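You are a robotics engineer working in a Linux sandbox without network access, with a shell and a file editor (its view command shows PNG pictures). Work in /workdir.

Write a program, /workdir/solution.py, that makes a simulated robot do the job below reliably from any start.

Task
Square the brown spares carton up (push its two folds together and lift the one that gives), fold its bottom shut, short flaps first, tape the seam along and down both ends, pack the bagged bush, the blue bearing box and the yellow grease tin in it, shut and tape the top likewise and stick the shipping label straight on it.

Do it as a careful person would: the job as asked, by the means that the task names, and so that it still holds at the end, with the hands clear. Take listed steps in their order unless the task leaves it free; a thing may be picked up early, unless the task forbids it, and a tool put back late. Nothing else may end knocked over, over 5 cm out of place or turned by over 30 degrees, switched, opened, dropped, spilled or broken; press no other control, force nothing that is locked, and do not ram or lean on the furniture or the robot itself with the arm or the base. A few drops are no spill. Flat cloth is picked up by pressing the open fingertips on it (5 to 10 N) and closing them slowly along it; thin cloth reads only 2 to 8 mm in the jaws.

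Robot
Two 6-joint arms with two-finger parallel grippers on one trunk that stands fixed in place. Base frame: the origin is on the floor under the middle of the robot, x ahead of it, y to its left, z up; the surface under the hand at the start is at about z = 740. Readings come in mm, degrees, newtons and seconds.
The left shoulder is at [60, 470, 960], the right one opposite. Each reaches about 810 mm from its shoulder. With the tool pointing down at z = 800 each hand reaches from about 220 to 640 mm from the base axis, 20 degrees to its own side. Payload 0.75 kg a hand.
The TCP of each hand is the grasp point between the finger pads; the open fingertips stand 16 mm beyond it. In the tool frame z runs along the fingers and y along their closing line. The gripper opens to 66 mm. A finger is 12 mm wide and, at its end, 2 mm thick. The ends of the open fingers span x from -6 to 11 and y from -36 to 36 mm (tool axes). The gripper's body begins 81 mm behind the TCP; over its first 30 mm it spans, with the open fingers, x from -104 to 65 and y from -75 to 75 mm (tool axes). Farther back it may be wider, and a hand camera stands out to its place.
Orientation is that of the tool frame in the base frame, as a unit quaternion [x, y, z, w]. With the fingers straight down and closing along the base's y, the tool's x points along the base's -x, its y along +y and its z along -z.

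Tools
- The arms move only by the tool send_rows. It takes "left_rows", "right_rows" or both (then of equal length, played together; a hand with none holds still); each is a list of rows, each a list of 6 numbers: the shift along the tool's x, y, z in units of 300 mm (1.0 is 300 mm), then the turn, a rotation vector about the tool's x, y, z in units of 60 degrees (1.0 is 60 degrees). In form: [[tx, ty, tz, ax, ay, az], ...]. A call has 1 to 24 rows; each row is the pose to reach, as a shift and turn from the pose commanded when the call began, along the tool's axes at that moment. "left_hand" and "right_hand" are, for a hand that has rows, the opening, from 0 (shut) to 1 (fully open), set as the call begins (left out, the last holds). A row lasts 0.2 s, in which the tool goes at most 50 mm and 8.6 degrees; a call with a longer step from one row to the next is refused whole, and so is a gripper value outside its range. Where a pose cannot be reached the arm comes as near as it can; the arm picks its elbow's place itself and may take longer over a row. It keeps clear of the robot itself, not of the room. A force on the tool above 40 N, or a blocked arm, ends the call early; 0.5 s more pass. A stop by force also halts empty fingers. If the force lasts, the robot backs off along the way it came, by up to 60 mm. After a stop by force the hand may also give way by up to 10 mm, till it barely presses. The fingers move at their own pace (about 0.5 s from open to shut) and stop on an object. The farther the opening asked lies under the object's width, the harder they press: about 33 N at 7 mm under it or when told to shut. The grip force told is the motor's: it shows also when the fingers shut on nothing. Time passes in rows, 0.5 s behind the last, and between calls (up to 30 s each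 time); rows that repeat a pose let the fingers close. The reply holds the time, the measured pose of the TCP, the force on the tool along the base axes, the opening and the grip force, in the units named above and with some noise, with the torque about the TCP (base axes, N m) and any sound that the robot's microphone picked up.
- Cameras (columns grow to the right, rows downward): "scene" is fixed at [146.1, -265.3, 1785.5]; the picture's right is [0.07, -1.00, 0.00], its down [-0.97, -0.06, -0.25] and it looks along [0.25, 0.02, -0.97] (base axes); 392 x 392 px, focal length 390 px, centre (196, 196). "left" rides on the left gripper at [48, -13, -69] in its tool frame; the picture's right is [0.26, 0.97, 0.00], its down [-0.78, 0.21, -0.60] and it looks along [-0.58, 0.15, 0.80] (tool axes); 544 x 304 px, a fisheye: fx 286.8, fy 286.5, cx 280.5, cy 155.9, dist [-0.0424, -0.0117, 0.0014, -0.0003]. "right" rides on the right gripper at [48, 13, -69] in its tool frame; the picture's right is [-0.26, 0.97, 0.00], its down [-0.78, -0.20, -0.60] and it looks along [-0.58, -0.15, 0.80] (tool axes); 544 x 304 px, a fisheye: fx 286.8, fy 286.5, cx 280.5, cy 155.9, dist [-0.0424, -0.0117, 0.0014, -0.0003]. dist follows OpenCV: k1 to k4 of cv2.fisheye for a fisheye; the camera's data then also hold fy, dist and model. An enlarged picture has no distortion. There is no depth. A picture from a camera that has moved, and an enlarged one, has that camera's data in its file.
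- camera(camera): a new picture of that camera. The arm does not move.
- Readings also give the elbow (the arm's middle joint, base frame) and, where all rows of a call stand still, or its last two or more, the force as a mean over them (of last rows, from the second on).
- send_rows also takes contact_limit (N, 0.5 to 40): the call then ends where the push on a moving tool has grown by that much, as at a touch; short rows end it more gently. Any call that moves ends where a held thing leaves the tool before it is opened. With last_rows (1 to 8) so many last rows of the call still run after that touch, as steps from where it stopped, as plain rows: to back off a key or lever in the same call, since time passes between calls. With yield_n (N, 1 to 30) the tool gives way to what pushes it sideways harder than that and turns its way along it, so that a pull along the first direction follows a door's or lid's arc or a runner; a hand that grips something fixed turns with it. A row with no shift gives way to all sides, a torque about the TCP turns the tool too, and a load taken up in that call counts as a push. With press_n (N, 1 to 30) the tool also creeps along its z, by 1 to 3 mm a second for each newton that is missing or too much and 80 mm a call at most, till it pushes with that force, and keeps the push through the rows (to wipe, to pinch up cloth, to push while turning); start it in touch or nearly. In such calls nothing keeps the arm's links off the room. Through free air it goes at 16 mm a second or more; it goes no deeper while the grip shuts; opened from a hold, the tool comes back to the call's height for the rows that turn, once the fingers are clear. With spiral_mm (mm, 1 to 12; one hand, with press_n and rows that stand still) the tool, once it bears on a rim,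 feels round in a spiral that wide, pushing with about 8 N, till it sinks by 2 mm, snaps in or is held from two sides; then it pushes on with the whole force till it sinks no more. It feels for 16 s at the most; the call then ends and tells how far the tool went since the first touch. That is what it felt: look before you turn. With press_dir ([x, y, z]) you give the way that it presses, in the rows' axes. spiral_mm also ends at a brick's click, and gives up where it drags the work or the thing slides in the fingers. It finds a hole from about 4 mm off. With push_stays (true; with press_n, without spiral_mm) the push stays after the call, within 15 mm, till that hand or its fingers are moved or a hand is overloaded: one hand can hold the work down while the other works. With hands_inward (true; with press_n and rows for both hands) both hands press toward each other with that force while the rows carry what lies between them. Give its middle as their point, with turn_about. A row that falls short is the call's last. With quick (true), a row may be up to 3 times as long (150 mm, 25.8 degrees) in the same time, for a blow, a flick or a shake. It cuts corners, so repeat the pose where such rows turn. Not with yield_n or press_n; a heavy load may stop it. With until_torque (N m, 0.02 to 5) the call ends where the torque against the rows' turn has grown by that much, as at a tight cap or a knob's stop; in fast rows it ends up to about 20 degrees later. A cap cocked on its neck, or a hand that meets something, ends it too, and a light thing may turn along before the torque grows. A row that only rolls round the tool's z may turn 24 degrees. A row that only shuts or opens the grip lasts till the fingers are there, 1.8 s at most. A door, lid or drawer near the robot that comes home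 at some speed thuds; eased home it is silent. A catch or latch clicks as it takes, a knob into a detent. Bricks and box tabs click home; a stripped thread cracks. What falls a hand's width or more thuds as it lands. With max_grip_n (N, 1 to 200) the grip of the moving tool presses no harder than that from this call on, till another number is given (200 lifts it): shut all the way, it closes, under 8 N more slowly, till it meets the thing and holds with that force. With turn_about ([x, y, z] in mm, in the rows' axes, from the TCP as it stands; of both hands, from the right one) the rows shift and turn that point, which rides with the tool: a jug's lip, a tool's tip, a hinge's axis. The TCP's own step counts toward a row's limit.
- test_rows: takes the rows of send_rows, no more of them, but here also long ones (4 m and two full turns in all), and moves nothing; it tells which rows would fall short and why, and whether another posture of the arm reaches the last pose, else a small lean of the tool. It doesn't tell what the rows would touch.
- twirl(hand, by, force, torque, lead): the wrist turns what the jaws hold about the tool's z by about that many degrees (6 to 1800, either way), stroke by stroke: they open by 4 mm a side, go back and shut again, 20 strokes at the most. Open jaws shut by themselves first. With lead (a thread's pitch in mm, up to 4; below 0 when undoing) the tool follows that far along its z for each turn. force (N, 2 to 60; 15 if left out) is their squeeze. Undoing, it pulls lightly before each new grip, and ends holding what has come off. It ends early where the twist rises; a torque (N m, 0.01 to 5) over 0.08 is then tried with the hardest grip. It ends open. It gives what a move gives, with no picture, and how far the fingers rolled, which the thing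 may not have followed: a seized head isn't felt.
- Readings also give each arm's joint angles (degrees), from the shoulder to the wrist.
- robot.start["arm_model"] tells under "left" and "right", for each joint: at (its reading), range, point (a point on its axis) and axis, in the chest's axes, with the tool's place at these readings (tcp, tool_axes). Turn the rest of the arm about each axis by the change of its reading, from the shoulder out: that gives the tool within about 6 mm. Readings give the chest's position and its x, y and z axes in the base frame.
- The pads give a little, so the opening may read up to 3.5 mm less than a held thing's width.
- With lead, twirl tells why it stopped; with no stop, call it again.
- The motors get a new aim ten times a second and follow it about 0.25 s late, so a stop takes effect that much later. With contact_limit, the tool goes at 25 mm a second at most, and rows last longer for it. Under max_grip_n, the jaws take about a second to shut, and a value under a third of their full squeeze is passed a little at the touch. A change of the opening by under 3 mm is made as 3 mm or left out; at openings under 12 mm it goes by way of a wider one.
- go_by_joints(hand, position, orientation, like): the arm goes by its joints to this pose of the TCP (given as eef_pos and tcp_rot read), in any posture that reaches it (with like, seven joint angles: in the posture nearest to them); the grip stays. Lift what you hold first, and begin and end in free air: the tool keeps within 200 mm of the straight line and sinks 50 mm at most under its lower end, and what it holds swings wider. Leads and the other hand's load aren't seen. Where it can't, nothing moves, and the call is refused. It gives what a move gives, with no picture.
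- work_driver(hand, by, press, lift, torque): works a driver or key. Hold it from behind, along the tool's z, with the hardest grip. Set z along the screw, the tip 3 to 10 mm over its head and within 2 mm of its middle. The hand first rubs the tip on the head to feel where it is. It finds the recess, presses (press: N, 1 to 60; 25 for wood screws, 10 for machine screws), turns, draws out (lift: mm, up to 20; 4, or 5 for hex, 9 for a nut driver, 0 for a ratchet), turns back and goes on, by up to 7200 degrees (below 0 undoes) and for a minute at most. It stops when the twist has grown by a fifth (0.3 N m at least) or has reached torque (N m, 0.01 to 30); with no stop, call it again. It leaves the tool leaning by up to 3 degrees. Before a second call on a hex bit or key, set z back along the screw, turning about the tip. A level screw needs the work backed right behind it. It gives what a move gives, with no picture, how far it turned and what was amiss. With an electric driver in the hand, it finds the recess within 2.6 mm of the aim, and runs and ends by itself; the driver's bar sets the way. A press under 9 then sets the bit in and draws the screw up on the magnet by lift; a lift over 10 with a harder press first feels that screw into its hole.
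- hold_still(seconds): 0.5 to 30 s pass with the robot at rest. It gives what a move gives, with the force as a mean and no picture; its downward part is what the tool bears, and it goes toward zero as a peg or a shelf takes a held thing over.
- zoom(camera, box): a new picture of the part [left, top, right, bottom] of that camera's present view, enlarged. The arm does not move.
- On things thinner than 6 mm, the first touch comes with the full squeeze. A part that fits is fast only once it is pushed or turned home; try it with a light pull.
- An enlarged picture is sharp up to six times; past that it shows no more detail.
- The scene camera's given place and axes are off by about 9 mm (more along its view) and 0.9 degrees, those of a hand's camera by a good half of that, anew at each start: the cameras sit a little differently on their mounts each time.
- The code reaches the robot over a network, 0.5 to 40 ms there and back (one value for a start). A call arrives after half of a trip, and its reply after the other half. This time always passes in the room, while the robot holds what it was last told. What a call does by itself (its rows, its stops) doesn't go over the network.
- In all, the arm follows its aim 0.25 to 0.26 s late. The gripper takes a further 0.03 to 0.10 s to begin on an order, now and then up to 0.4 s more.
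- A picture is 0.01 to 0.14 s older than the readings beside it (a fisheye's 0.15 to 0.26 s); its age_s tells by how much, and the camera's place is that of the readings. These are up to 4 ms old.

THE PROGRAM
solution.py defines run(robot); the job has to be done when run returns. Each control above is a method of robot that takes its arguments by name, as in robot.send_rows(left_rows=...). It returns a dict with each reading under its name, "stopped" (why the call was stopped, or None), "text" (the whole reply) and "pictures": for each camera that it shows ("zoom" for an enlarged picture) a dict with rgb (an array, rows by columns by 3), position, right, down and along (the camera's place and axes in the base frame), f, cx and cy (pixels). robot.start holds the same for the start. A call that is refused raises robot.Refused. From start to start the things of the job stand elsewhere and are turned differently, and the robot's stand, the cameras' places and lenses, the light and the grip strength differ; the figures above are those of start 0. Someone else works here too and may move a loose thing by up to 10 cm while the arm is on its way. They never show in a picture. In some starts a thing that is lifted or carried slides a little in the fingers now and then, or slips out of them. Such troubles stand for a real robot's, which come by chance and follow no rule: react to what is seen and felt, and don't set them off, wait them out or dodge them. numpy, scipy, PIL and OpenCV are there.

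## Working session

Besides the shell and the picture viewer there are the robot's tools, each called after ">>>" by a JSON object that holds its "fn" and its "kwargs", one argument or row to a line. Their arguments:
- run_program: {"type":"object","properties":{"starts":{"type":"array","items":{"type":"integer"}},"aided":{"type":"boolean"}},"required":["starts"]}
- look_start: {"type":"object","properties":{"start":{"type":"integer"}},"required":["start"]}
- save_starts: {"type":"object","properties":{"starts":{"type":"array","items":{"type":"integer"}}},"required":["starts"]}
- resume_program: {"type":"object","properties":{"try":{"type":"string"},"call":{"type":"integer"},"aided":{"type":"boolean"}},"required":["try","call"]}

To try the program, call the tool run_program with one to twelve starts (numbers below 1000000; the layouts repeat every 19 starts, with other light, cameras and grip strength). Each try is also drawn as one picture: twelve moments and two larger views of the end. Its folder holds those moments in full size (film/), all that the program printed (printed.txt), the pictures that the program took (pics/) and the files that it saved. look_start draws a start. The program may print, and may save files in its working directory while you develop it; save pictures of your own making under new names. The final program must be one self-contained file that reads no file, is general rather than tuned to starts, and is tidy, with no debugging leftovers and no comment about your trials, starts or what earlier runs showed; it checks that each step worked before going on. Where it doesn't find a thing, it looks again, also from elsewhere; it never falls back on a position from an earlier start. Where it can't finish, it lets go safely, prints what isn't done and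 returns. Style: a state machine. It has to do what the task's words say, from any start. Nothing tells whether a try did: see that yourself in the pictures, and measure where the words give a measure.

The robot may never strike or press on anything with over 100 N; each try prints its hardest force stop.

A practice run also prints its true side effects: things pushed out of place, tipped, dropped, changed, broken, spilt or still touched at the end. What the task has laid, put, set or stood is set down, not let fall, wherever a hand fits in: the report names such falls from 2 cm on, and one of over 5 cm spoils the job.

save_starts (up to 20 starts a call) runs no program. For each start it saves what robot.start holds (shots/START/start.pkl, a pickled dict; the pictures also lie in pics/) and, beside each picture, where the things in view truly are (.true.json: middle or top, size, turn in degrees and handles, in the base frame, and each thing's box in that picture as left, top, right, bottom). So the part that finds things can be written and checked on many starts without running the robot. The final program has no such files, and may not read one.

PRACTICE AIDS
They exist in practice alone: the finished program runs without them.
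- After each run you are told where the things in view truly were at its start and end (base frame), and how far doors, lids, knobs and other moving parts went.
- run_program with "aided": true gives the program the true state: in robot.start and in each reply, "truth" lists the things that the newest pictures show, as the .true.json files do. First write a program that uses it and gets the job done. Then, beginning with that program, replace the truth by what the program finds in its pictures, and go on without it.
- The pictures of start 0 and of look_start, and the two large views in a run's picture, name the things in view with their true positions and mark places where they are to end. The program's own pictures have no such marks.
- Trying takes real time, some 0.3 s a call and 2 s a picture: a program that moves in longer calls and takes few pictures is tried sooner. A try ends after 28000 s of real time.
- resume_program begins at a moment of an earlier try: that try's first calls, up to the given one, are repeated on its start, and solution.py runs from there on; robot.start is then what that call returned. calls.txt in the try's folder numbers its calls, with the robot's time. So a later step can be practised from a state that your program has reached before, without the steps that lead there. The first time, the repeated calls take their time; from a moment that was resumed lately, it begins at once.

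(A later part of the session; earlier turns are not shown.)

```bash
cd /workdir && cat dev/p8_tool.py
```

```text
# ---------------------------------------------------------------- the tape gun

ROLLER, ROLLER_RADIUS, GUN_WEIGHT = V(104, -60, 0), 12.0, 5.0
GUN = V([0, 0, 0, 56], [90, -48, 0, 30], [-110, -27, 0, 18], [-172, -27, 0, 18])  # the gun as balls
HANDLE = (19.5, 24.5)  # what the jaws read on its handle
WALL = END + ROLLER_RADIUS  # from the carton's middle to the roller on an end wall
TAIL = 57.0  # how far the tape runs down each end
# The steeper the gun points at a wall, the less it pries the jaws open. Under 59 degrees, its blade meets the last wall first.
FIRST_LEAN, LAST_LEANS = -50.0, (71, 67, 63, 59)
GUN_REACH = 572.0  # with the wrist farther out, the shoulder cannot lift the gun


def gun_blocks(gun):
    return [block(gun @ shift(x, y), *size) for x, y, size in
            ((0, 0, (108, 58)), (80, -42, (76, 62, 54)), (-120, -27, (140, 24, 30)))]


def gun_grip(tilt):
    return shift(-72, -27, -11) @ turn(y=-tilt) @ DOWN @ turn(z=180)


GRIP = gun_grip(35)  # the hand's pose on the gun while it tapes


def gun_at(y, z, lean):
    """The gun on its roller in a stance's frame, ready to roll to the left."""
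    return shift(0, y, z) @ turn(x=-lean) @ facing((0, 0, 0), -X, -Y) @ shift(*-ROLLER)


def gun_push(gun, grip, force=NO_PUSH):
    """What the hand exerts to bear the gun and to press its roller with this force."""
    hand = (gun @ grip)[:3, 3]
    torque = np.cross(apply(gun, ROLLER) - hand, force) + np.cross(apply(gun, V(-12, -10, 0)) - hand, GUN_WEIGHT * Z)
    return np.r_[force + GUN_WEIGHT * Z, torque / 1000]


def stroke_way(stance, top, lean):
    """The hand's way along the seam and back in outline, where the gun leans so on the last wall."""
    points = [(-WALL - 55, 45, 0), (-WALL - 30, -TAIL, FIRST_LEAN), (-WALL, -TAIL, FIRST_LEAN), (-WALL, 5, FIRST_LEAN), (-WALL, 14, -30),
              (-124, 19, 0), (-115, 15, 10), (10, 12, 18), (121, 12, 22), (WALL + 6, 8, lean), (WALL + 6, -TAIL, lean),
              (WALL, -TAIL, 22), (WALL + 24, -TAIL, 45), (WALL + 30, 50, 30), (0, 70, 15), (-WALL - 55, 45, 0)]
    return [stance @ gun_at(y, top + z, tilt) @ GRIP for y, z, tilt in points]


def gun_approach(gun, grip=GRIP):
    return [shift(z=130) @ gun @ grip, shift(z=30) @ gun @ grip @ shift(z=-30), gun @ grip]


def gun_transit(gun, end, x, y, z):
    """The hand's way from above the lying gun to the pose end. It rolls while it points down, so that the gun hangs in the jaws."""
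    lifted = gun_approach(gun)[0]
    upright = facing((0, 0, 0), -Z, lifted[:3, 1])
    swing = (bearing(end[:3, 1]) - bearing(upright[:3, 1])) % 360
    return [lifted] + [shift(x, y, z) @ turn(z=swing * t) @ upright for t in np.linspace(0, 1, 4)] + [end]


def plan_gun(arm, gun, stance, top, blocks, spare):
    """The lean on the last wall and the transit that suit the stroke best, and the joints above the gun; None if nothing does."""
    def workable(lean):
        way = stroke_way(stance, top, lean)
        reach = max(norm((apply(T, -WRIST * Z) - SHOULDER['right'] - arm.base)[:2]) for T in way)
        return reach < GUN_REACH - (spare if lean == LAST_LEANS[-1] else 12) and rate(arm, way, blocks, 22)[1] is not None

    _, q = rate(arm, gun_approach(gun), blocks, 45)
    if q is None or gap(hand_hull(gun @ GRIP, 45), [TRUNK]) < 8:
        return None
    arm.load = carried(inv(GRIP), GUN)
    lean, first = next(filter(workable, LAST_LEANS), None), stroke_way(stance, top, 0)[0]
    cost, via = min((rate(arm, gun_transit(gun, first, *via), blocks + [carton_block(stance, top + 20)], 22, q)[0] + via[2] / 10, via)
                    for via in itertools.product((340, 400), (-520, -580), (960, 1030, 1100)))
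    arm.load = NO_LOAD
    say('   gun', lean, via, round(min(cost - 90, 999)))  # DEV
    return (lean, via, q) if lean and cost < np.inf else None


def handy_gun_places(gun, table, blocks, sweep):
    """Places for the gun, clear of the blocks and the sweep, where the hand has room to take it for taping; the nearest first."""
    places = [level(x, y, GUN_LEVEL, 10) for x in range(420, 541, 20) for y in range(-740, -559, 20)]
    places = [T for T in places if gap(hand_hull(T @ GRIP, 45), [TRUNK]) > 15 and gap(carried(T, GUN), blocks) > 20
              and inside(table, carried(T, GUN)).min() > 25 and gap(sweep, gun_blocks(T)) > ELBOW_ROOM + 15]
    return sorted(places, key=lambda T: norm(T[:2, 3] - gun[:2, 3]))


def grasp_gun(rig, gun, grip=GRIP):
    """From above the gun, close the right hand on its handle."""
    way = gun_approach(gun, grip)
    rig.move({'right': way[1]}, grip={'right': 45})
    rig.settle(['right'])
    rig.move({'right': way[2]}, step=10, push={'right': -2 * Z})
    show(rig, 'at', ['right'])  # DEV
    rig.grip({'right': 0}, 6)
    expect(HANDLE[0] < rig.width('right') < HANDLE[1], "the jaws missed the tape gun's handle")
    rig.arm['right'].load = carried(inv(grip), GUN)
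    rig.move({'right': shift(z=30) @ gun @ grip}, step=8, push={'right': gun_push(gun, grip)})


def lower(rig, hand, pose, heights, **options):
    """Lower the hand toward the pose, step by step, until its load rests on something; returns the height that is left."""
    for z in heights:
        rig.move({hand: shift(z=z) @ pose}, step=6, **options)
        lag = rig.pose(hand)[2, 3] - rig.aim(hand)[2, 3]
        if lag > 6:
            break
    return z + lag


def release_gun(rig, gun, grip=GRIP):
    """From above its place, lay the gun down and let go."""
    way = gun_approach(gun, grip)
    rig.move({'right': shift(z=60) @ way[2]}, step=25, swing=5, push={'right': gun_push(gun, grip)})
    height = lower(rig, 'right', way[2], (42, 28, 14, 0))
    show(rig, 'down', ['right'])  # DEV
    rig.move({'right': shift(z=height) @ way[2]}, push={'right': NO_PUSH})
    rig.arm['right'].load = NO_LOAD
    rig.move({'right': [rig.aim('right')] * 3 + [shift(z=height) @ T for T in way[1::-1]]}, step=20, grip={'right': 45})


def shift_gun(rig, gun, goal, blocks):
    """Lift the gun a little, with a hand that stands more upright, and lay it down at the goal."""
    def make(tilt):
        down, up = (gun_approach(T, gun_grip(tilt)) for T in (gun, goal))
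        return down + [shift(z=35) @ down[-1], shift(z=35) @ up[-1]] + up[::-1]

    (tilt,), q = choose(rig.arm['right'], make, [(20,), (10,), (0,)], blocks, 45)
    travel(rig, 'right', q, blocks + gun_blocks(gun))
    grasp_gun(rig, gun, gun_grip(tilt))
    release_gun(rig, goal, gun_grip(tilt))


def corner_hold(stance, top, lift=0.0):
    """The left hand on the far flap's corner, out of the gun's way."""
    head = V(sin(40), cos(40), 0)
    return stance @ tips_at(V(58, 85, top + 3 + lift), -head * sin(58) - Z * cos(58), V(head[1], -head[0], 0))


class Stroke:
    """The gun's roller, led over a carton by its y, its height over the top and the gun's lean."""

    def __init__(self, rig, stance, top, grip):
        self.rig, self.stance, self.top, self.grip = rig, stance, top, grip
        self.width = rig.width('right')

    def go(self, points, force=(0, 0), step=4):
        guns = [self.stance @ gun_at(y, self.top + z, lean) for y, z, lean in points]
        push = gun_push(guns[-1], self.grip, self.stance[:3, :3] @ V(0, *force))
        self.rig.move({'right': [gun @ self.grip for gun in guns]}, step=step, swing=5, push={'right': push})
        say('#', self.rig.robot.n, V(*points[-1]), V(*force), 'roller', self.roller(), 'w', self.rig.width('right'), 'felt %.1f' % self.felt(np.sign(points[-1][0])), 'L', apply(inv(self.stance), self.rig.pose('left')[:3, 3]).round())  # DEV

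    def roller(self):
        return apply(inv(self.stance) @ self.rig.pose('right') @ inv(self.grip), ROLLER) - self.top * Z

    def felt(self, side):
        """The roller's push on an end wall, from the twist in the wrist."""
        tool = self.rig.pose('right')
        free, pressing = (gun_push(tool @ inv(self.grip), self.grip, -side * force * self.stance[:3, 1])[3:] @ tool[:3, 2]
                          for force in (0, 1))
        return (-V(*self.rig.reading['right_torque']) @ tool[:3, 2] - free) / (pressing - free)

    def on_wall(self, side, y, heights, lean):
        """Roll along an end wall, hard enough for the tape to stick but not to pry the jaws open; returns the wall's y."""
        push, wall = 5.0, None
        for z in heights:
            for _ in range(5):
                self.go([(y, z, lean)] * 2, (-side * push, 0))
                felt = self.felt(side)
                if felt < 2:
                    y -= side * 5
                    continue
                wall = wall or self.roller()[1] + side * felt
                if felt > 4.9 or self.rig.width('right') > self.width + 0.5:
                    break
                push = min(push + min(1.2 * (5.4 - felt), 2.5), 12)
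            expect(wall, "the roller does not meet the carton's end")
        return wall

    def on_top(self, *points):
        """Roll along the top to each y and lean, always at the height at which the roller bears; hop over what holds it up."""
        for y, lean in points:
            for _ in range(3):
                self.go([(y, np.clip(self.roller()[2], 2, 22), lean)], (0, -9), 8)
                _, held, height = self.roller()
                if y - held < 18:
                    break
                self.go([(held, height + 12, lean), (held + 12, height + 12, lean)])
                self.go([(held + 12, height + 2, lean)] * 2, (1, -9))
            else:
                raise Trouble('the roller is stuck on the seam')

    def run(self, lean):
        """Tape up the right end, along the seam and down the left end, and cut; the left hand holds the carton."""
        rig, stance, top = self.rig, self.stance, self.top
        rig.stay(['left'], push={'left': -16 * Z})
        expect(abs(rig.pose('left')[2, 3] - rig.aim('left')[2, 3]) < 12, 'the long flaps do not lie flat')
        self.go([(-WALL - 30, -TAIL, FIRST_LEAN)], step=15)
        self.go([(-WALL - 6, -TAIL, FIRST_LEAN)], step=6)
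        off = np.clip(self.on_wall(-1, -WALL, (-TAIL, -40, -20, -4), FIRST_LEAN) + WALL, -8, 8)
        self.go([(off - WALL, 5, FIRST_LEAN), (off - WALL, 14, -30), (off - 124, 19, 0), (off - 104, 19, 10)])
        self.go([(off - 104, 14, 10)] * 3, (1, -9))
        self.on_top((-75, 14), (-30, 17), (10, 18))
        rig.move({'left': shift(*stance[:3, :3] @ V(0, 5, 25)) @ rig.aim('left')}, step=10, push={'left': NO_PUSH})
        rig.move({'left': [corner_hold(stance, top, 30), corner_hold(stance, top, 8)]}, step=20, swing=3, grip={'left': 20})
        rig.move({'left': corner_hold(stance, top)}, step=5)
        rig.stay(['left'], push={'left': -16 * Z})
        self.on_top((50, 20), (90, 22), (off + 129, 22))
        self.go([(off + 129, 14, 26)])
        self.go([(off + WALL, 12, 45), (off + WALL + 6, 8, lean), (off + WALL + 6, -14, lean)])
        wall = self.on_wall(1, off + WALL, (-14, -30, -45, -TAIL), lean)
        self.go([(wall + 2, -TAIL, 37), (wall + 6, 5 - TAIL, 22)], (-3, 0))
        self.go([(wall + 24, 5 - TAIL, 45)], step=5)
        self.go([(wall + 30, -20, 45), (wall + 30, 50, 30)], step=8)
        self.go([(0, 70, 15), (-WALL - 55, 45, 0)], step=25)


# ---------------------------------------------------------------- the things to pack

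PACKING_LEAN = 28


def item_block(name, pose):
    width, height = ITEMS[name]
    return block(pose @ shift(z=height / 2), *[width] * (1 + (name == BOX)), height)


def item_grip(name, turned, lean):
    height = ITEMS[name][1]
    tips = height / 3
    return turn(z=turned) @ shift(z=(height + tips) / 2) @ turn(y=-lean) @ DOWN @ shift(-3, 0, (height - tips) / 2 - 16)


def in_carton(pose):
    return pose[2, 3] > TABLE + 1


def item_way(hand, name, pose, grip, looking):
    """The hand's way down to a thing at this pose; it begins clear of the carton, or where the camera sees the thing."""
    T = pose @ grip
    if in_carton(pose):
        return [shift(z=2 * OPEN_END - 30) @ T, shift(z=30) @ T, T]
    return [aimed(hand, T, pose[:3, 3], 215) if looking else shift(z=90) @ T, shift(z=35) @ T, T]


def plan_carry(arm, name, source, target, blocks):
    """The cost of the least awkward grips on a thing at its old and its new place; these, each with the joints above it, or None."""
    def rated(pose, lean, step, looking):
        grips = [item_grip(name, turned, lean) for turned in range(0, 360, step)]
        return min(((*rate(arm, item_way(arm.hand, name, pose, grip, looking), blocks, 66 if looking else ITEMS[name][0] + 8), grip)
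                    for grip in grips), key=lambda entry: entry[0])

    best = np.inf, None
    for lean in (PACKING_LEAN,) if in_carton(target) else (0, 15, 30):
        pick = rated(source, lean, 90 if name == BOX else 30, True)
        put = pick[1] is not None and rated(target, lean, 360 if in_carton(target) else 90 if name == BOX else 30, False)
        if put and pick[0] + put[0] < best[0]:
            best = pick[0] + put[0], (pick[:0:-1], put[:0:-1])
    say('CARRY', arm.hand, name, round(min(best[0], 999)), *[w[1].round() for w in best[1] or []])  # DEV
    return best


def grasp_item(rig, hand, name, way):
    rig.move({hand: way[1]}, step=25)
    rig.settle([hand])
    rig.move({hand: way[2]}, step=10)
    show(rig, 'at', [hand])  # DEV
    expect(rig.pose(hand)[2, 3] - way[2][2, 3] < 9, f'the fingers came down on the {name}')
    rig.grip({hand: 0}, 5)
    expect(any(-8 < rig.width(hand) - size < 6 for size in ITEMS[name]), f'the jaws missed the {name}')
    rig.arm[hand].load = V([0, 0, 10, 36])
    rig.move({hand: way[1::-1]}, step=20)


def release_item(rig, hand, name, way):
    rig.move({hand: shift(z=15) @ way[1]}, step=20)
    rig.settle([hand], 3, 1)
    height = lower(rig, hand, way[2], (24, 10, -3))
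    show(rig, 'down', [hand])  # DEV
    expect(rig.width(hand) > 12, f'the {name} has slipped out of the jaws')
    rig.arm[hand].load = NO_LOAD
    rig.move({hand: [shift(z=max(height, -3)) @ way[2]] * 4}, grip={hand: rig.width(hand) + 10})
    rig.move({hand: [shift(z=15) @ way[1], way[0]]}, step=20)


# ---------------------------------------------------------------- the label

PINCH = -45.0  # where the jaws take the label's free end


def label_spot(stance, across):
    """The label's pose on the shut carton, beside the seam."""
    return stance @ shift(across, 0, LOW) @ turn(z=-90)


def label_pinch(label, x, z, flip, aside, pitch):
    """The fingertips at x and z from the label's pinched spot, one over the other; they bend the label, but do not twist it."""
    return label @ shift(PINCH + x, 0, z) @ turn(y=pitch) @ turn(z=aside) @ tips_at(V(0, 0, 0), X, flip * Z)


def peeling_way(label, *hold):
    return [label_pinch(label, x, z, *hold) for x, z in ((-40, 70), (-40, 0), (0, 0), (-15, 25), (-65, 80), (-65, 170))]


def laying_way(label, *hold):
    return [label_pinch(label, x, z, *hold, pitch) for x, z, pitch in
            ((25, 110, 25), (25, 60, 25), (15, 35, 25), (8, 12, 27), (8, 17, 27), (-25, 17, 27), (-85, 80, 27))]


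def plan_label(arm, label, stance, blocks):
    """The cost, the hold, the place across the seam and the first joints of the least awkward way to bring the label to the carton."""
    def make(flip, aside, pitch, across):
        return peeling_way(label, flip, aside, pitch) + laying_way(label_spot(stance, across), flip, aside)[:2]

    options = itertools.product((1, -1), (0, -12, -24, -36), (25, 37), (41, -41))
    return best_of(arm, make, options, blocks + [carton_block(stance, LOW)], 28, lambda flip, aside, pitch, across: pitch - 25 - aside)


def dab_at(label, x, z, lean, flip):
    """The right fingertips over a line across the label."""
    return label @ tips_at(V(x, 0, z + 5 * sin(lean)), V(-sin(lean), 0, -cos(lean)), flip * Y)


def dab(rig, label, x, *hold):
    """Press the label down with the right fingertips, and keep them there."""
    if rig.arm['right'].push.any():
        rig.move({'right': shift(z=15) @ rig.aim('right')}, step=8, push={'right': NO_PUSH})
    rig.move({'right': dab_at(label, x, 16, *hold)}, step=20)
    rig.move({'right': dab_at(label, x, 0, *hold)}, step=6)
    rig.stay(['right'], push={'right': -8 * Z})
```

```bash
cd /workdir && cat dev/p2_arm.py; cat dev/p1_geo.py
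```

```text
# ---------------------------------------------------------------- arms

SHOULDER = {'left': V(60, 470, 960), 'right': V(60, -470, 960)}
SIGN = {'left': -1, 'right': 1}
UPPER, ELBOW_OFFSET, FORE, WRIST = 305.9, 11.23, 300.0, 199.7
LIMITS = V([-175, 175], [-104, 70], [2, 178], [-175, 175], [-105, 126], [-175, 175])
FRICTION = V(0.08, 0.74, 0.42, 0.16, 0.2, 0.16)  # degrees by which a joint trails its command
STIFFNESS = V(84, 280, 230, 60, 96, 12)  # N m per radian
NO_PUSH, NO_LOAD = np.zeros(3), np.zeros((0, 4))


class Trouble(Exception):
    """A step did not work out."""


class Refusal(Trouble):
    """The robot would not make a move."""


def expect(condition, trouble):
    if not condition:
        raise Trouble(trouble)


def links(hand, q):
    """Poses of the shoulder, the elbow, the forearm's end, the wrist and the TCP."""
    s = SIGN[hand]
    shoulder = shift(*SHOULDER[hand]) @ turn(z=s * q[0])
    elbow = shoulder @ turn(y=q[1] + ELBOW_OFFSET) @ shift(z=UPPER) @ turn(y=q[2] - ELBOW_OFFSET)
    fore = elbow @ shift(z=FORE) @ turn(z=s * q[3])
    wrist = fore @ turn(y=q[4])
    return shoulder, elbow, fore, wrist, wrist @ turn(z=s * q[5]) @ shift(z=WRIST)


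def forward(hand, q):
    return links(hand, q)[-1]


def inverse(hand, T):
    """Both elbow-up joint solutions for a TCP pose; none where it is out of reach."""
    s = SIGN[hand]
    w = T[:3, 3] - T[:3, 2] * WRIST - SHOULDER[hand]
    d = norm(w)
    if not 30 < d < UPPER + FORE - 0.5:
        return []
    azimuth, polar = bearing(w), bearing([w[2], norm(w[:2])])
    q2 = polar - np.degrees(np.arccos((UPPER ** 2 + d * d - FORE ** 2) / (2 * UPPER * d))) - ELBOW_OFFSET
    pitch = polar + np.degrees(np.arccos((FORE ** 2 + d * d - UPPER ** 2) / (2 * FORE * d)))
    M = (turn(z=azimuth) @ turn(y=pitch)).T @ T
    q4, q5, q6 = bearing(M[:2, 2]), np.degrees(np.arccos(np.clip(M[2, 2], -1, 1))), bearing([-M[2, 0], M[2, 1]])
    q = V(s * azimuth, q2, pitch - q2, s * q4, q5, s * q6)
    return [q, twin(q)]


def twin(q):
    """The other posture of the wrist that gives the same pose."""
    return V(*q[:3], wrap(q[3] + 180), -q[4], wrap(q[5] + 180))


def margin(q):
    return np.minimum(q - LIMITS[:, 0], LIMITS[:, 1] - q).min()


def jacobian(hand, q):
    """TCP motion (m, rad; base axes) for each joint's motion (rad)."""
    shoulder, elbow, fore, wrist, tool = links(hand, q)
    s = SIGN[hand]
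    axes = np.array([s * Z, shoulder[:3, 1], elbow[:3, 1], s * fore[:3, 2], fore[:3, 1], s * tool[:3, 2]])
    pivots = np.array([T[:3, 3] for T in (shoulder, shoulder, elbow, fore, fore, fore)])
    return np.hstack([np.cross(axes, tool[:3, 3] - pivots) / 1000, axes]).T


def sag(q):
    """Degrees by which the joints sink under the arm's own weight."""
    upper, fore, tool = sin(q[1] + ELBOW_OFFSET), sin(q[1] + q[2]), forward('right', np.r_[0, q[1:]])[0, 2]
    return V(0, 1.1 * upper + 0.42 * fore + 0.4 * tool, 0.38 * fore + 0.35 * tool, 0, 0, 0)


class Arm:
    """One arm: its calibration, where it is, where it should be and what it was told."""

    def __init__(self, hand):
        self.hand = hand
        self.offset = np.zeros(6)  # true minus read joint angles
        self.base = np.zeros(3)  # true minus given place of the shoulder
        self.mount = np.zeros(6)  # true against given place of the camera
        self.read = self.goal = self.sent = None
        self.way = np.zeros(6)  # side of the friction on which each joint lies
        self.trim = np.zeros(6)
        self.push = np.zeros(6)  # force and torque that the tool should exert
        self.load = NO_LOAD  # balls that fill what the hand carries, in the tool's frame

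    @property
    def pose(self):
        return shift(*self.base) @ forward(self.hand, self.read + self.offset)

    @property
    def aim(self):
        return shift(*self.base) @ forward(self.hand, self.goal + self.offset)

    def solve(self, T, near=None, room=1.5):
        found = [q - self.offset for q in inverse(self.hand, shift(*-self.base) @ T)]
        if near is not None:
            found.sort(key=lambda q: np.abs(q - near).sum())
        return found[0] if found and margin(found[0]) > room else None

    def command(self, q, push):
        """The joint command that brings the soft arm to q while it exerts this push."""
        self.way = np.clip(self.way + 2 * (q - self.goal), -1, 1)
        self.goal, self.push = q, push
        bend = np.degrees(jacobian(self.hand, q).T @ push / STIFFNESS)
        sent = q - sag(q) + self.way * FRICTION + self.trim + bend
        return np.clip(sent, LIMITS[:, 0] + 0.3, LIMITS[:, 1] - 0.3)

    def rest(self):
        """After a stop the robot takes the measured pose as its command."""
        self.goal, self.sent = self.read.copy(), self.read.copy()
        self.way, self.trim, self.push = np.zeros((3, 6))


class Rig:
    """The robot, moved and read in calibrated poses."""

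    def __init__(self, robot):
        self.robot = robot
        self.reading = {}
        self.arm = {hand: Arm(hand) for hand in HANDS}
        self.scene_mount = np.zeros(6)
        self.scene_given = robot.start['pictures']['scene']
        self.balance = {camera: tint(data['rgb']) for camera, data in robot.start['pictures'].items()}
        self.note(robot.start)
        self.rest()

    def rest(self):
        for arm in self.arm.values():
            arm.rest()

    def note(self, reply):
        self.reading.update({k: v for k, v in reply.items() if k.startswith(HANDS)})
        for hand, arm in self.arm.items():
            arm.read = np.delete(V(*self.reading[hand + '_joint angles']), 2)
            if arm.sent is not None and abs(wrap(arm.read[3] - arm.sent[3])) > 90:
                arm.goal, arm.sent = twin(arm.goal), twin(arm.sent)
        return reply

    def order(self, control, commands, **arguments):
        """Call a control that brings the arms to these joint commands."""
        try:
            reply = getattr(self.robot, control)(**arguments)
        except self.robot.Refused as refusal:
            for hand in commands:
                self.arm[hand].goal = self.arm[hand].read
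            raise Refusal(f'the robot refused a move: {refusal}')
        for hand, q in commands.items():
            self.arm[hand].sent = q
        if self.note(reply)['stopped']:
            self.rest()
            raise Trouble(reply['stopped'])

    def pose(self, hand):
        return self.arm[hand].pose

    def aim(self, hand):
        return self.arm[hand].aim

    def force(self, hand):
        return V(*self.reading[hand + '_force'])

    def width(self, hand):
        return self.reading[hand + '_grip_width']

    def move(self, ways, step=40, swing=7, **options):
        """Go straight through each hand's poses."""
        ways = {hand: list(np.reshape(way, (-1, 4, 4))) for hand, way in ways.items()}
        count = max(map(len, ways.values()))
        ways = {hand: [self.aim(hand)] + way + way[-1:] * (count - len(way)) for hand, way in ways.items()}
        paths = {hand: [self.arm[hand].goal] for hand in ways}
        for i in range(count):
            legs = {hand: local(way[i], way[i + 1]) for hand, way in ways.items()}
            rows = int(max(max(norm(leg[:3]) / step, norm(leg[3:]) / swing) for leg in legs.values())) + 1
            for hand, leg in legs.items():
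                for j in range(1, rows + 1):
                    T = ways[hand][i] @ small(leg * j / rows)
                    q = self.arm[hand].solve(T, paths[hand][-1])
                    expect(q is not None, f'the {hand} hand cannot reach {T[:3, 3].round()}')
                    paths[hand].append(q)
        self.play({hand: path[1:] for hand, path in paths.items()}, **options)

    def play(self, paths, push=None, grip=None, **options):
        """Play joint paths; the pushes change evenly on the way, the grips at its start."""
        count = len(next(iter(paths.values())))
        joints = {}
        for hand, path in paths.items():
            arm = self.arm[hand]
            end = np.r_[push[hand], 0, 0, 0][:6] if hand in (push or {}) else arm.push
            pushes = np.linspace(arm.push, end, count + 1)[1:]
            joints[hand] = [arm.sent] + [arm.command(q, w) for q, w in zip(path, pushes)]
        rows = []
        for i in range(count):
            legs = [local(forward(hand, q[i]), forward(hand, q[i + 1])) for hand, q in joints.items()]
            jolt = max(np.abs(q[i + 1] - q[i]).max() for q in joints.values())
            parts = int(max(jolt / 13, *(max(norm(leg[:3]) / 47, norm(leg[3:]) / 8.2) for leg in legs))) + 1
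            rows += [{hand: q[i] + (q[i + 1] - q[i]) * (j + 1) / parts for hand, q in joints.items()}
                     for j in range(parts)]
        options.update({hand + '_hand': float(np.clip(mm / 66, 0, 1)) for hand, mm in (grip or {}).items()})
        for first in range(0, len(rows), 24):
            part = rows[first:first + 24]
            for hand in paths:
                start = forward(hand, self.arm[hand].sent)
                options[hand + '_rows'] = [(local(start, forward(hand, row[hand])) / np.repeat([300, 60], 3)).tolist()
                                           for row in part]
            self.order('send_rows', part[-1], **options)

    def stay(self, hands, rows=3, **options):
        self.play({hand: [self.arm[hand].goal] * rows for hand in hands}, **options)

    def settle(self, hands, within=1.5, tries=2):
        """Take up what the soft joints still lack."""
        for _ in range(tries):
            late = [hand for hand in hands if norm(local(self.pose(hand), self.aim(hand))[:3]) > within]
            if not late:
                break
            for arm in (self.arm[hand] for hand in late):
                lack = arm.goal - arm.read
                arm.way = np.where(np.abs(lack) > 0.15, np.sign(lack), arm.way)
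                arm.trim = np.clip(arm.trim + 0.8 * lack, -3, 3)
            self.stay(late, 2)

    def grip(self, openings, rows=4, **options):
        self.stay(openings, rows, grip=openings, **options)

    def jump(self, hand, q):
        """Go to these joint readings through free air; gently, by rows, if the elbow is stretched, where haste reads as a blow."""
        arm = self.arm[hand]
        arm.trim = np.zeros(6)
        if min(q[2], arm.goal[2]) > 60 or (V(q[4], arm.goal[4]) * np.sign(q[4])).min() < 15:
            sent = arm.command(q, np.zeros(6))
            told = forward(hand, sent)
            with suppress(Refusal):
                return self.order('go_by_joints', {hand: sent}, hand=hand, position=told[:3, 3].tolist(), like=np.insert(sent, 2, 0).tolist(),
                                  orientation=Rotation.from_matrix(told[:3, :3]).as_quat().tolist())
            say('REFUSED', hand, arm.goal.round(), q.round())  # DEV
        shares = (1 - cos(np.linspace(0, 180, int(np.abs(q - arm.goal).max() / 7) + 5)[1:])) / 2
        self.play({hand: arm.goal + np.outer(shares, q - arm.goal)}, push={hand: NO_PUSH})

    def picture(self, camera, data):
        view = View(data, self.balance[camera])
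        if camera == 'scene':
            seat = View(self.scene_given).pose
            view.pose = seat @ small(self.scene_mount) @ inv(seat) @ view.pose
        else:
            arm = self.arm[camera]
            view.on_tool = inv(forward(camera, arm.read)) @ view.pose
            view.joints = arm.read
            view.pose = arm.pose @ remount(view.on_tool, arm.mount)
        return view

    def see(self, camera):
        return self.picture(camera, self.note(self.robot.camera(camera=camera))['pictures'][camera])

    def look(self, point, size):
        """An enlarged scene picture of about this many mm round a point."""
        whole = self.picture('scene', self.scene_given)
        half = min(size / 2 * whole.f[0] / norm(point - whole.pose[:3, 3]), whole.centre.min() - 1)
        u = np.clip(whole.project(point), half, 2 * whole.centre - half)
        reply = self.robot.zoom(camera='scene', box=np.r_[u - half, u + half].tolist())
        return self.picture('scene', reply['pictures']['zoom'])

import itertools
from collections import Counter
from contextlib import suppress
from functools import cached_property

import cv2
import numpy as np
from numpy.linalg import inv, norm
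from scipy import ndimage
from scipy.optimize import least_squares
from scipy.spatial.transform import Rotation

# ---------------------------------------------------------------- geometry (mm, degrees, 4x4 poses)

HANDS = ('left', 'right')
TABLE = 740.0


def V(*a):
    return np.array(a, float)


X, Y, Z = np.eye(3)


def unit(v):
    return np.asarray(v, float) / norm(v)


def sin(a):
    return np.sin(np.radians(a))


def cos(a):
    return np.cos(np.radians(a))


def wrap(a, period=360):
    return (a + period / 2) % period - period / 2


def bearing(v):
    return np.degrees(np.arctan2(v[1], v[0]))


def shift(x=0.0, y=0.0, z=0.0):
    T = np.eye(4)
    T[:3, 3] = x, y, z
    return T


def turn(x=0.0, y=0.0, z=0.0):
    T = np.eye(4)
    T[:3, :3] = cv2.Rodrigues(np.radians(V(x, y, z)))[0]
    return T


def small(v):
    return shift(*v[:3]) @ turn(*v[3:6])


def rotvec(R):
    return np.degrees(Rotation.from_matrix(R[:3, :3]).as_rotvec())


def local(A, B):
    """Shift and turn from pose A to pose B along A's axes."""
    D = inv(A) @ B
    return np.r_[D[:3, 3], rotvec(D)]


def apply(T, points):
    return np.asarray(points, float) @ T[:3, :3].T + T[:3, 3]


def facing(point, z, y):
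    """Pose at the point with this z axis and its y axis as near to y as can be."""
    T = shift(*point)
    z = unit(z)
    x = unit(np.cross(y, z))
    T[:3, :3] = np.column_stack([x, np.cross(z, x), z])
    return T


def level(x, y, z=TABLE, yaw=0.0):
    return shift(x, y, z) @ turn(z=yaw)


def heading(T):
    return bearing(T[:2, 0])


DOWN = turn(y=180)
```

```bash
cd /workdir && grep -n "^[A-Z_, ]* = " dev/p3_see.py; grep -n "^def \|^    def " dev/p3_see.py; cat dev/mk.sh; ls dev; cat dev/harness.py | head -150
```

```text
4:LENS = {hand: facing(V(47.8, 12.8 * s, -69.4), V(-0.578, -0.153 * s, 0.802), V(-0.775, -0.206 * s, -0.597))
6:SIGHT = {hand: unit(LENS[hand][:3, 2] + V(0.25, 0, 0.1)) for hand in HANDS}  # where the fingers hide least
43:COLOURS = {'mat': (-0.16, 0.13, -0.2, 0.16, 0.25), 'card': (0.4, 0.78, -0.4, 0.0, 0.3), 'tape': (0.56, 0.98, -1.9, -0.4, 0.25),
163:            H = J.T @ (J * weight[:, None]) + np.eye(len(x))
173:LENGTH, WIDTH, CARD, FLAP = 240.0, 170.0, 3.7, 86.0
174:HALF_HEIGHT = (46.8, 50.8)  # of the short and of the long walls
175:END, BACK = LENGTH / 2 + CARD, WIDTH / 2 + CARD  # from the middle to the outer face of a short and of a long wall
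176:OPEN_END, SHUT_END = HALF_HEIGHT[1] + FLAP, HALF_HEIGHT[1] + CARD  # from the middle to an open and to a shut end
177:TALL, LOW = OPEN_END + SHUT_END, 2 * SHUT_END  # the height of the shut upper end over open and over shut flaps
178:OPEN = (0,) * 4  # the folds of an open end's flaps
9:def remount(on_tool, mount):
13:def opened(mask, size=3):
17:def grown(mask, size):
21:def crossings(score, where, most):
34:def tint(rgb):
51:    def __init__(self, data, balance=1.0):
59:    def bend(self, angle):
62:    def project(self, points):
68:    def rays(self, pixels):
79:    def image(self):
83:    def masks(self):
92:    def mask(self, *colours):
95:    def sample(self, values, points):
100:    def at(self, points, *colours):
104:    def outline(self, colours, ground=(), most=300):
111:    def card_outline(self, most=400):
116:    def misses(self, rays, pose, quads):
121:def grid(frame, length, width, step):
127:def patches(mask):
133:def rectangle(points):
139:def outside(rays, quads):
151:def slopes(function, x, step=1e-3):
156:def robust_fit(misses, spread, widest=16.0):
181:def panels(angle=90.0, top=(0, 0, 0, 0), bottom=(0, 0, 0, 0)):
199:def lying(x, y, yaw, angle):
204:def box_faces(low, high):
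210:def drum_faces(radius, low, high):
#!/bin/bash
# mk.sh ['python lines'] [checkpoint.pkl ...]
cd /workdir; cat dev/p[0-9]_*.py dev/harness.py > solution.py
X="$1"; shift
echo "CK=[" >> solution.py; for f in "$@"; do echo "'$(base64 -w0 $f)'," >> solution.py; done; echo "]" >> solution.py
python3 dev/cache.py >> solution.py; if [ -f "$X" ]; then cat "$X"; else echo "$X"; fi >> solution.py; python3 -m py_compile solution.py
base.py
cache.py
dry.py
drypatch.py
e1.py
e10.py
e11.py
e12.py
e13.py
e14.py
e15.py
e16.py
e17.py
e18.py
e19.py
e2.py
e20.py
e21.py
e22.py
e23.py
e24.py
e25.py
e26.py
e3.py
e4.py
e5.py
e6.py
e7.py
e8.py
e9.py
first.py
harness.py
lay.py
layouts.pkl
layouts.py
lg.sh
lib.py
mk.sh
mont.py
old
p1_geo.py
p2_arm.py
p3_see.py
p4_plan.py
p5_cal.py
p6_find.py
p7_act.py
p8_tool.py
p9_job.py
rep.sh
stscan.py
t1.py
t10.py
t11.py
t2.py
t3.py
t4.py
t5.py
t6.py
t7.py
t8.py
t9.py
vis.py

# ================= DEV HARNESS
import pickle, base64, traceback, time
np.set_printoptions(precision=1, suppress=True, linewidth=250)
LOG=open('log.txt','w')
def say(*a): print(*a,file=LOG,flush=True)
class Spy:
    def __init__(s,robot,n=0): s.r=robot; s.n=n; s.start=robot.start; s.Refused=robot.Refused; s.truth={t['name']:t for t in robot.start.get('truth') or []}; s.fresh=[]; s.t=0
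    def __getattr__(s,k):
        f=getattr(s.r,k)
        def call(**kw):
            s.n+=1
            r=f(**kw); s.t=r.get('t',s.t); s.text=r.get('text')
            if r.get('truth'): s.fresh=r['truth']; s.truth.update({t['name']:t for t in r['truth']})
            if r.get('stopped'): say('  STOP #%d'%s.n,r['stopped'][:160])
            for key in r:
                if 'sound' in key and r[key]: say('  SOUND #%d'%s.n,r[key])
            return r
        return call
def pack(o):
    if type(o).__name__ in('Arm','View','Rig','Job'): return ('@',type(o).__name__,pack(o.__dict__))
    if type(o) is dict: return {k:pack(v) for k,v in o.items() if k not in('robot','image','masks')}
    return o
def unpack(o):
    if isinstance(o,tuple) and len(o)==3 and isinstance(o[0],str) and o[0]=='@':
        x=globals()[o[1]].__new__(globals()[o[1]]); x.__dict__.update(unpack(o[2])); return x
    if type(o) is dict: return {k:unpack(v) for k,v in o.items()}
    return o
def save(job,name):
    g=job.rig; job.t=g.robot.t; p=pack(job); p[2]['rig'][2]['scene_given']=dict(g.scene_given,rgb=None)
    pickle.dump((g.robot.n,p,name),open('ck_%03d_%s.pkl'%(g.robot.n,name),'wb'))
def begin(robot):
    global Rig
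    real=Rig
    if CK: Rig=lambda robot: None
    job=Job(Spy(robot)); state='survey'; Rig=real
    if CK:
        sig=lambda r: V(*r['left_eef_pos'],*r['right_eef_pos'],*r['left_joint angles'],*r['right_joint angles'],*V(*r['left_force']),*V(*r['right_force']))
        here=sig(robot.start)
        n,p,state=min((pickle.loads(base64.b64decode(c)) for c in CK),key=lambda c:norm(sig(c[1][2]['rig'][2]['reading'])-here)+1000*(abs(c[1][2].get('t',robot.start['t'])-robot.start['t'])>3))
        fresh=job.__dict__; job=unpack(p); job.__dict__={**fresh,**job.__dict__}
        g=job.rig; far=norm(sig(g.reading)-here); g.robot=Spy(robot,n); g.note(robot.start); say('resumed',state,n,round(far,1))
    elif CACHE:
        g=job.rig; here=V(*robot.start['left_eef_pos'],*robot.start['right_eef_pos'])
        for sig,S,arms,sm,place in pickle.loads(base64.b64decode(KNOWN)):
            if norm(sig-here)<1:
                for h in HANDS: g.arm[h].offset,g.arm[h].mount,g.arm[h].base=arms[h]
                g.scene_mount=sm; job.calibrated=True
    return job,state
def show(g,tag='',hands=HANDS):
    for h in hands:
        P,A=g.pose(h),g.aim(h)
        say(f'#{g.robot.n} {tag} {h[0]} p',P[:3,3].round().astype(int),'e',P[:3,3]-A[:3,3],'F',g.force(h).round().astype(int),'w',g.width(h),'q',g.arm[h].read.round().astype(int))
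def keep(v,name):
    if PICS: cv2.imwrite(name+'.png',v.rgb[:,:,::-1]); pickle.dump(pack(v),open(name+'.pkl','wb'))
    return v
def tr(g,tag=''):
    out=[]
    for t in sorted(g.robot.fresh,key=lambda t:t['name']):
        n=t['name'].replace('brown spares ','').replace('carton ','')
        if 'now' in t and abs(t['now'])>2.5: out.append(''.join(w[0] for w in n.split())+f"={t['now']:.0f}")
        elif n in('carton',) or 'tape' in n: out.append(f"{n[-6:]}@{V(*t['centre']).astype(int)} y{t.get('yaw')} t{t.get('tilt')}")
    if out: say('   TRUTH',tag,' '.join(out))
def pic(g,name,p=(340,-170,900),size=520):
    if not PICS: return
    v=g.look(V(*p),size); v.truth=g.robot.fresh; keep(v,name); tr(g,name)
def walls(g): pass
def check_stance(job):
    g=job.rig; t={t['name']:t for t in g.robot.fresh}.get('brown spares carton')
    if t:
        S=level(*t['centre'][:2],TABLE,t['yaw']+90)@shift(86.85*(1 if job.top>150 else -1))
        say('   stance err',local(S,job.stance)[[0,1,5]]); tr(g)
def check_item(job,name):
    t={t['name']:t for t in job.rig.robot.fresh}.get(name); P=job.items[name]
    say('   ITEM',name[:6],P[:2,3].round(),*(['err',P[:2,3]-t['centre'][:2],round(wrap(heading(P)-t['yaw'],90))*(name==BOX),'z',t['foot_top_z'],'tilt',t['tilt']] if t else []))
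def check_gun(job):
    t={t['name']:t for t in job.rig.robot.fresh}.get('red tape gun')
    say('   GUN',job.gun[:2,3].round(),round(heading(job.gun)),*(['err',local(level(*t['centre'],t['yaw'])@shift(38,10),job.gun)[[0,1,5]]] if t else []))
def check_label(job,frame):
    t={t['name']:t for t in job.rig.robot.fresh}.get('shipping label')
    if t: say('   LABEL true',apply(inv(frame),t['centre']),round(wrap(t['yaw']-heading(frame),90)),t['tilt'],t['foot_top_z'])
def inhand(g,H):
    if not PICS: return
    G=g.pose('right')@inv(H); g.look(G[:3,3],400)
    for t in g.robot.fresh:
        if 'gun' in t['name']:
            a=apply(inv(G),V(*t['centre']))-V(-38,-10,0); b=apply(inv(G),V(*t['handles'][0]))-V(-131.4,-27,0)
            say('   INHAND mid',a,'handle',b,'roller~',a+(a-b)*1.5,'w',g.width('right'),g.reading['right_grasp_force'])
STOP_AT=None; CACHE=True; PICS=True
def run(robot):
    job,name=begin(robot); state=getattr(job,name); g=job.rig
    visits=Counter()
    while state and visits[state]<VISITS:
        visits[state]+=1
        save(job,state.__name__); say('==',state.__name__,'#%d'%g.robot.n,'t',round(g.robot.t))
        if STOP_AT and STOP_AT(job,state.__name__): break
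        try: state=state()
        except Trouble as trouble:
            say('TROUBLE',state.__name__,trouble,'|',' < '.join('%s:%d'%(f.name,f.lineno) for f in traceback.extract_tb(trouble.__traceback__)[:0:-1]))
            try: state=job.recover(state,trouble)
            except Exception: say(traceback.format_exc()); print('EXC'); break
        except Exception: say(traceback.format_exc()); print('EXC'); break
        if state and state.__name__=='survey' and job.calibrated:
            pickle.dump((V(*robot.start['left_eef_pos'],*robot.start['right_eef_pos']),{h:(a.offset,a.mount,a.base) for h,a in g.arm.items()},g.scene_mount,job.place),open('cal.pkl','wb'))
    left=[step for step in STEPS if step not in job.done]; say('END t',round(g.robot.t),'calls',g.robot.n,left,dict(job.troubles))
    print('Not done: '+'; '.join(left) if left else 'Done.')
_see,_look=Rig.see,Rig.look
def _keep(g,v,tag):
    if PICS and hasattr(g.robot,'fresh'): v.truth=g.robot.fresh; keep(v,'v%03d%s'%(g.robot.n,tag))
    return v
Rig.see=lambda g,c: _keep(g,_see(g,c),c[0])
Rig.look=lambda g,p,s: _keep(g,_look(g,p,s),'z')
```

```bash
cd /workdir && cat dev/drypatch.py; cat dev/dry.py; cat dev/lib.py
```

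```text
_h=open('/workdir/dev/lib.py').read(); exec(_h[_h.index('def why'):],globals())
def _choose(arm,make,options,blocks,opening=66,*a,f=choose):
    options=list(options)
    try: return f(arm,make,options,blocks,opening,*a)
    except Trouble:
        for o in options[:24]: say('WHY',V(*o),why(arm,make(*o),blocks,opening))
        raise
globals().update(choose=_choose,TRIES=1)
def _ps(rig,place,table,blocks,loose,f=plan_squaring):
    pickle.dump((place,table,blocks,loose),open('ps.pkl','wb')); return f(rig,place,table,blocks,loose)
globals().update(plan_squaring=_ps)
globals().update(HANDLE=(-1,99))
# dry.py start[,start..] [v] : solution.py against a kinematic mock and a make-believe world
import sys,pickle,os,numpy as np,json
os.environ['OMP_NUM_THREADS']='1'
def go(S,verbose):
    os.makedirs(f'/workdir/tmp/dry{S}',exist_ok=True); os.chdir(f'/workdir/tmp/dry{S}')
    ns={'__name__':'x'}; exec(compile(open('/workdir/solution.py').read(),'solution.py','exec'),ns); globals().update({k:v for k,v in ns.items() if k!='__name__'})
    st=pickle.load(open(f'/workdir/shots/{S}/start.pkl','rb')); T=pickle.load(open('/workdir/dev/layouts.pkl','rb'))[S]
    c=T['brown spares carton']; W=dict(place=V(*c['centre'][:2],c['yaw']+90))
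    def rel(n,d,yaw): return T.get(n) or dict(centre=[W['place'][0]+d[0],W['place'][1]+d[1]],yaw=yaw)
    g=rel('red tape gun',(29,-421),10); W['gun']=level(*g['centre'][:2],GUN_LEVEL,g['yaw'])@shift(38,10)
    l=T['shipping label']; Lb=level(*l['centre'],l['yaw']+90)
    lf=rel('carton leaflet',(389,-105),-90); LF=level(*lf['centre'][:2],TABLE,lf['yaw']+90)
    for n in ITEMS: W[n]=level(*T[n]['centre'][:2],TABLE,wrap(T[n]['yaw'],90)*(n==BOX))
    class Mock:
        class Refused(Exception): pass
        def __init__(s): s.start=st; s.t=0; s.q={h:np.delete(V(*st[h+'_joint angles']),2) for h in HANDS}; s.n=0; s.w={h:66 for h in HANDS}
        def rep(s,**k):
            r={'t':s.t,'stopped':None,'text':'','pictures':dict(st['pictures'],zoom=st['pictures']['scene'])}; s.n+=1
            for h in HANDS:
                r[h+'_joint angles']=np.insert(s.q[h]+sag(s.q[h]),2,0).tolist(); r[h+'_force']=[0,0,0]; r[h+'_torque']=[0,0,0]; r[h+'_grip_width']=s.w[h]; r[h+'_eef_pos']=forward(h,s.q[h])[:3,3]
            return r
        def send_rows(s,**k):
            for h in HANDS:
                if h+'_hand' in k: s.w[h]=66*k[h+'_hand']
                if h+'_rows' in k:
                    T0=forward(h,s.q[h]); n=len(k[h+'_rows'])
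                    for r in k[h+'_rows']:
                        qs=inverse(h,T0@small(V(*r)*np.repeat([300,60],3)))
                        q=min(qs,key=lambda q:np.abs(q-s.q[h]).sum())
                        if np.abs(q-s.q[h]).max()>25: ns['say']('BIG STEP',s.n,h,s.q[h].round(),q.round())
                        s.q[h]=q
            s.t+=0.2*n+0.5; return s.rep()
        def go_by_joints(s,hand,like,**k): s.q[hand]=np.delete(V(*like),2); s.t+=2.5; return s.rep()
        def __getattr__(s,k): return lambda **kw:s.rep()
    J=ns['Job']; ex=ns['expect']
    def expect(c,t):
        if any(w in t for w in('reach','clear way','no room','suits','no way')): ex(c,t)
    def drag(rig,place,goal,blocks,f=ns['drag_flat']): goal=f(rig,place,goal,blocks); W['place']=goal+V(2,-2,0.5); return goal
    def carry(s,hand,name,target,plan,f=J.carry): f(s,hand,name,target,plan); W[name]=target
    def release_gun(rig,gun,grip=GRIP,f=ns['release_gun']): f(rig,gun,grip); W['gun']=gun
    def pop(rig,flat,f=ns['pop_open']):
        with suppress(Trouble): f(rig,flat)
        return flat@shift(y=8)
    def crease(rig,stance,*a,f=ns['crease_short_flap']): f(rig,stance,*a); W['drift']=level(4,-2,0,2.5)
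    def stance(v,guess,top,folds): return guess@W.pop('drift',np.eye(4))
    def table(views):
        return V([W['edge'],-900],[W['edge']+650,-900],[W['edge']+650,max(280,*[W[n][1,3]+50 for n in ITEMS])],[W['edge'],max(280,*[W[n][1,3]+50 for n in ITEMS])])
    W['edge']=W['place'][0]-190
    ns.update(expect=expect,drag_flat=drag,release_gun=release_gun,pop_open=pop,crease_short_flap=crease,PICS=False,CACHE=False,CK=[],calibrate=lambda *a:None,find_table=table,flat_carton=lambda v:W['place'],
        find_leaflet=lambda v,l:[apply(LF,V(-96,y,0))[:2] for y in range(-180,181,60)],find_gun=lambda v,t:W['gun'],find_item=lambda v,n,*a,**k:W[n],gun_in_hand=lambda v,t,g:g,
        find_label=lambda v,f,a,b:Lb if abs(f[2,3]-815)<1 else f,find_tube=lambda v,p,a:V(*p,85),find_stance=stance,taped=lambda *a:1,save=lambda *a:None)
    J.carry=carry; ns['Stroke'].felt=lambda s,side:5.2
    exec(open('/workdir/dev/drypatch.py').read(),ns,dict(W=W))
    m=Mock(); ns['run'](m); ns['LOG'].close(); L=open('log.txt').read().splitlines()
    keys=('CHOSE drag','ASTRAY','CHOSE left Job.take','WHY','TROUBLE','END','PLAN','ASIDE','BIG','STANCE plan','Trace','  File','NUDGE')
    return '\n'.join(['---- %d'%S]+[l[:200] for l in L if (verbose and not l.startswith('#')) or l.startswith(keys) or 'Error' in l])
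if __name__=='__main__':
    from multiprocessing import Pool
    import io,contextlib
    Ss=list(range(19)) if sys.argv[1]=='all' else [int(s) for s in sys.argv[1].split(',')]
    sys.stdout.flush(); out=sys.stdout; sys.stdout=open(os.devnull,'w')
    with Pool(2,maxtasksperchild=1) as p:
        for r in p.starmap(go,[(S,len(sys.argv)>2) for S in Ss],1): print(r,file=out,flush=True)
import glob,pickle,json,time,os,sys
for f in sorted(glob.glob('/workdir/dev/p[0-9]_*.py')): exec(compile(open(f).read(),f,'exec'))
np.set_printoptions(precision=1, suppress=True, linewidth=200)
say=print
h_=open('/workdir/dev/harness.py').read(); exec(h_[h_.index('def pack'):h_.index('def save')])
def load(f): return unpack(pickle.load(open(f,'rb')))
def truth(s):
    T={}
    for c in ('left','right','scene'): T.update({t['name']:t for t in json.load(open(f'/workdir/shots/{s}/pics/000_{c}.true.json'))['things']})
    return T
def trueplace(T):
    for n,off in (('left wall',V(0,35)),('back wall',V(0,-170))):
        t=T.get('brown spares carton '+n)
        if t:
            yaw=bearing(-V(*t['axis'])); return V(*(V(*t['centre'][:2])-turn(z=yaw)[:2,:2]@off),yaw)
def ortho(v,z,x0,x1,y0,y1,k=3,T=np.eye(4)):
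    xs=np.arange(x0,x1,1/k); ys=np.arange(y1,y0,-1/k)
    P=np.stack([*np.meshgrid(xs,ys),np.full((len(ys),len(xs)),z)],-1)
    u=v.project(apply(T,P)).astype(np.float32)-0.5
    im=cv2.remap(v.rgb[:,:,::-1],u[...,0],u[...,1],cv2.INTER_CUBIC).copy()
    for x in range(int(np.ceil(x0/20))*20,x1,20):
        cv2.line(im,(int((x-x0)*k),0),(int((x-x0)*k),8),(255,255,255)); cv2.putText(im,str(x),(int((x-x0)*k)-10,20),0,0.33,(255,255,255))
        for y in range(int(np.ceil(y0/20))*20,y1,20):
            cv2.circle(im,(int((x-x0)*k),int((y1-y)*k)),1,(255,255,255),-1)
    for y in range(int(np.ceil(y0/20))*20,y1,20): cv2.putText(im,str(y),(0,int((y1-y)*k)+4),0,0.33,(255,255,255))
    return im
def why(arm,way,blocks,opening=66):
    way=dense(way); out=[]
    for first in inverse(arm.hand,way[0]):
        path=[first]
        for i,T in enumerate(way):
            q=arm.solve(T,path[-1],-90)
            if q is None: out.append('reach@%d/%d'%(i,len(way))); break
            path.append(q)
        else:
            path=np.array(path[1:]); G=np.array([[gap(hull(arm,q,opening)[len(arm.load):-4],[TABLE_TOP])]+[gap(hull(arm,q,opening),[b]) for b in [TRUNK]+blocks] for q in path]); i,j=np.unravel_index(G.argmin(),G.shape)
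            m=np.minimum(path-LIMITS[:,0],LIMITS[:,1]-path); a,b=np.unravel_index(m.argmin(),m.shape)
            out.append('room %.0f(b%d@%d/%d) jolt %.0f@%d marg %.0f(q%d@%d) q5 %.0f q3 %.0f'%(G.min(),j,i,len(way),np.abs(np.diff(path,axis=0)).max(initial=0),np.abs(np.diff(path,axis=0)).max(1,initial=0).argmax() if len(path)>1 else 0,m.min(),b+1,a,np.abs(path[:,4]).min(),path[:,2].min()))
    return ' | '.join(out) or 'reach@0'
```

```bash
cd /workdir && cat tmp/ed.py; grep -h "TROUBLE" runs/07[03]_start*/log.txt 2>/dev/null | cut -c1-90 | sed 's/[0-9.]\+/N/g' | sort | uniq -c | sort -rn | head -30; ls -d */ | head -30
```

```text
def sub(f,a,b,n=1):
    p='/workdir/dev/'+f; import glob; p=glob.glob(p+'*.py')[0]; s=open(p).read()
    assert s.count(a)>=1,('missing',f,a[:70]); assert n!=1 or s.count(a)==1,('many',f,a[:70]); open(p,'w').write(s.replace(a,b))
def between(f,a,b,new):
    p='/workdir/dev/'+f; import glob; p=glob.glob(p+'*.py')[0]; s=open(p).read()
    i=s.index(a); j=s.index(b,i) if b else len(s); open(p,'w').write(s[:i]+new+s[j:])
      5 TROUBLE take_label stopped in row N (left hand): the held thing left the tool; the command
      5 TROUBLE ready_gun the tape gun is not to be seen | seek:N < locate_gun:N < ready_gun
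      4 TROUBLE survey the tape gun is not to be seen | seek:N < locate_gun:N < survey:N
      4 TROUBLE pack stopped in row N (right hand): the force on the tool passed its limit at N N
      4 TROUBLE make_room there is no room to square the carton | expect:N < plan_squaring:N 
      4 TROUBLE make_room the flat carton does not follow the hand | expect:N < make_room:N
      3 TROUBLE tape the roller is stuck on the seam | expect:N < on_top:N < run:N < tape:
      3 TROUBLE take_label the label is not to be seen | seek:N < locate_label:N < take_labe
      3 TROUBLE ready_gun the arms find no clear way to turn the carton | expect:N < turn_carton
      3 TROUBLE fold_longs the long flaps do not lie flat | expect:N < fold_long_flaps:N < fo
      2 TROUBLE tape the tape gun has slipped in the jaws | expect:N < tape:N
      2 TROUBLE pack the robot refused a move: it found no way there; nothing moved | order:N < 
      2 TROUBLE pack the jaws missed the blue bearing box | expect:N < grasp_item:N < carry:N
      2 TROUBLE pack the jaws missed the bagged bush | expect:N < grasp_item:N < carry:N <
      2 TROUBLE pack the bagged bush is not where it was | expect:N < carry:N < set_aside:N
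      2 TROUBLE crease_shorts the robot refused a move: it found no way there; nothing moved | ord
      1 TROUBLE tape stopped in row N (right hand): the force on the tool passed its limit at N N
      1 TROUBLE tape stopped in row N (left hand): the held thing left the tool; the commanded po
      1 TROUBLE tape stopped in row N (left hand): the force on the tool passed its limit at N N 
      1 TROUBLE take_gun stopped in row N (right hand): the held thing left the tool; the commande
      1 TROUBLE square the carton springs back from square | expect:N < square:N
      1 TROUBLE ready_gun there is no way to lead the tape gun over the carton | expect:N < set_
      1 TROUBLE pack the right arm finds no clear way there | expect:N < travel:N < park:N 
      1 TROUBLE pack the jaws missed the yellow grease tin | expect:N < grasp_item:N < carry:
      1 TROUBLE pack the bagged bush is not where it was | expect:N < carry:N < pack:N
      1 TROUBLE pack stopped in row N (right hand): the held thing left the tool; the commanded po
      1 TROUBLE pack stopped in row N (left hand): the held thing left the tool; the commanded pos
      1 TROUBLE make_room the jaws missed the bagged bush | expect:N < grasp_item:N < carry:N
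      1 TROUBLE make_room stopped in row N (right hand): the held thing left the tool; the command
      1 TROUBLE make_room stopped in row N (left hand): the force on the tool passed its limit at 
__pycache__/
dev/
old/
pics/
runs/
shots/
start0/
tmp/
```

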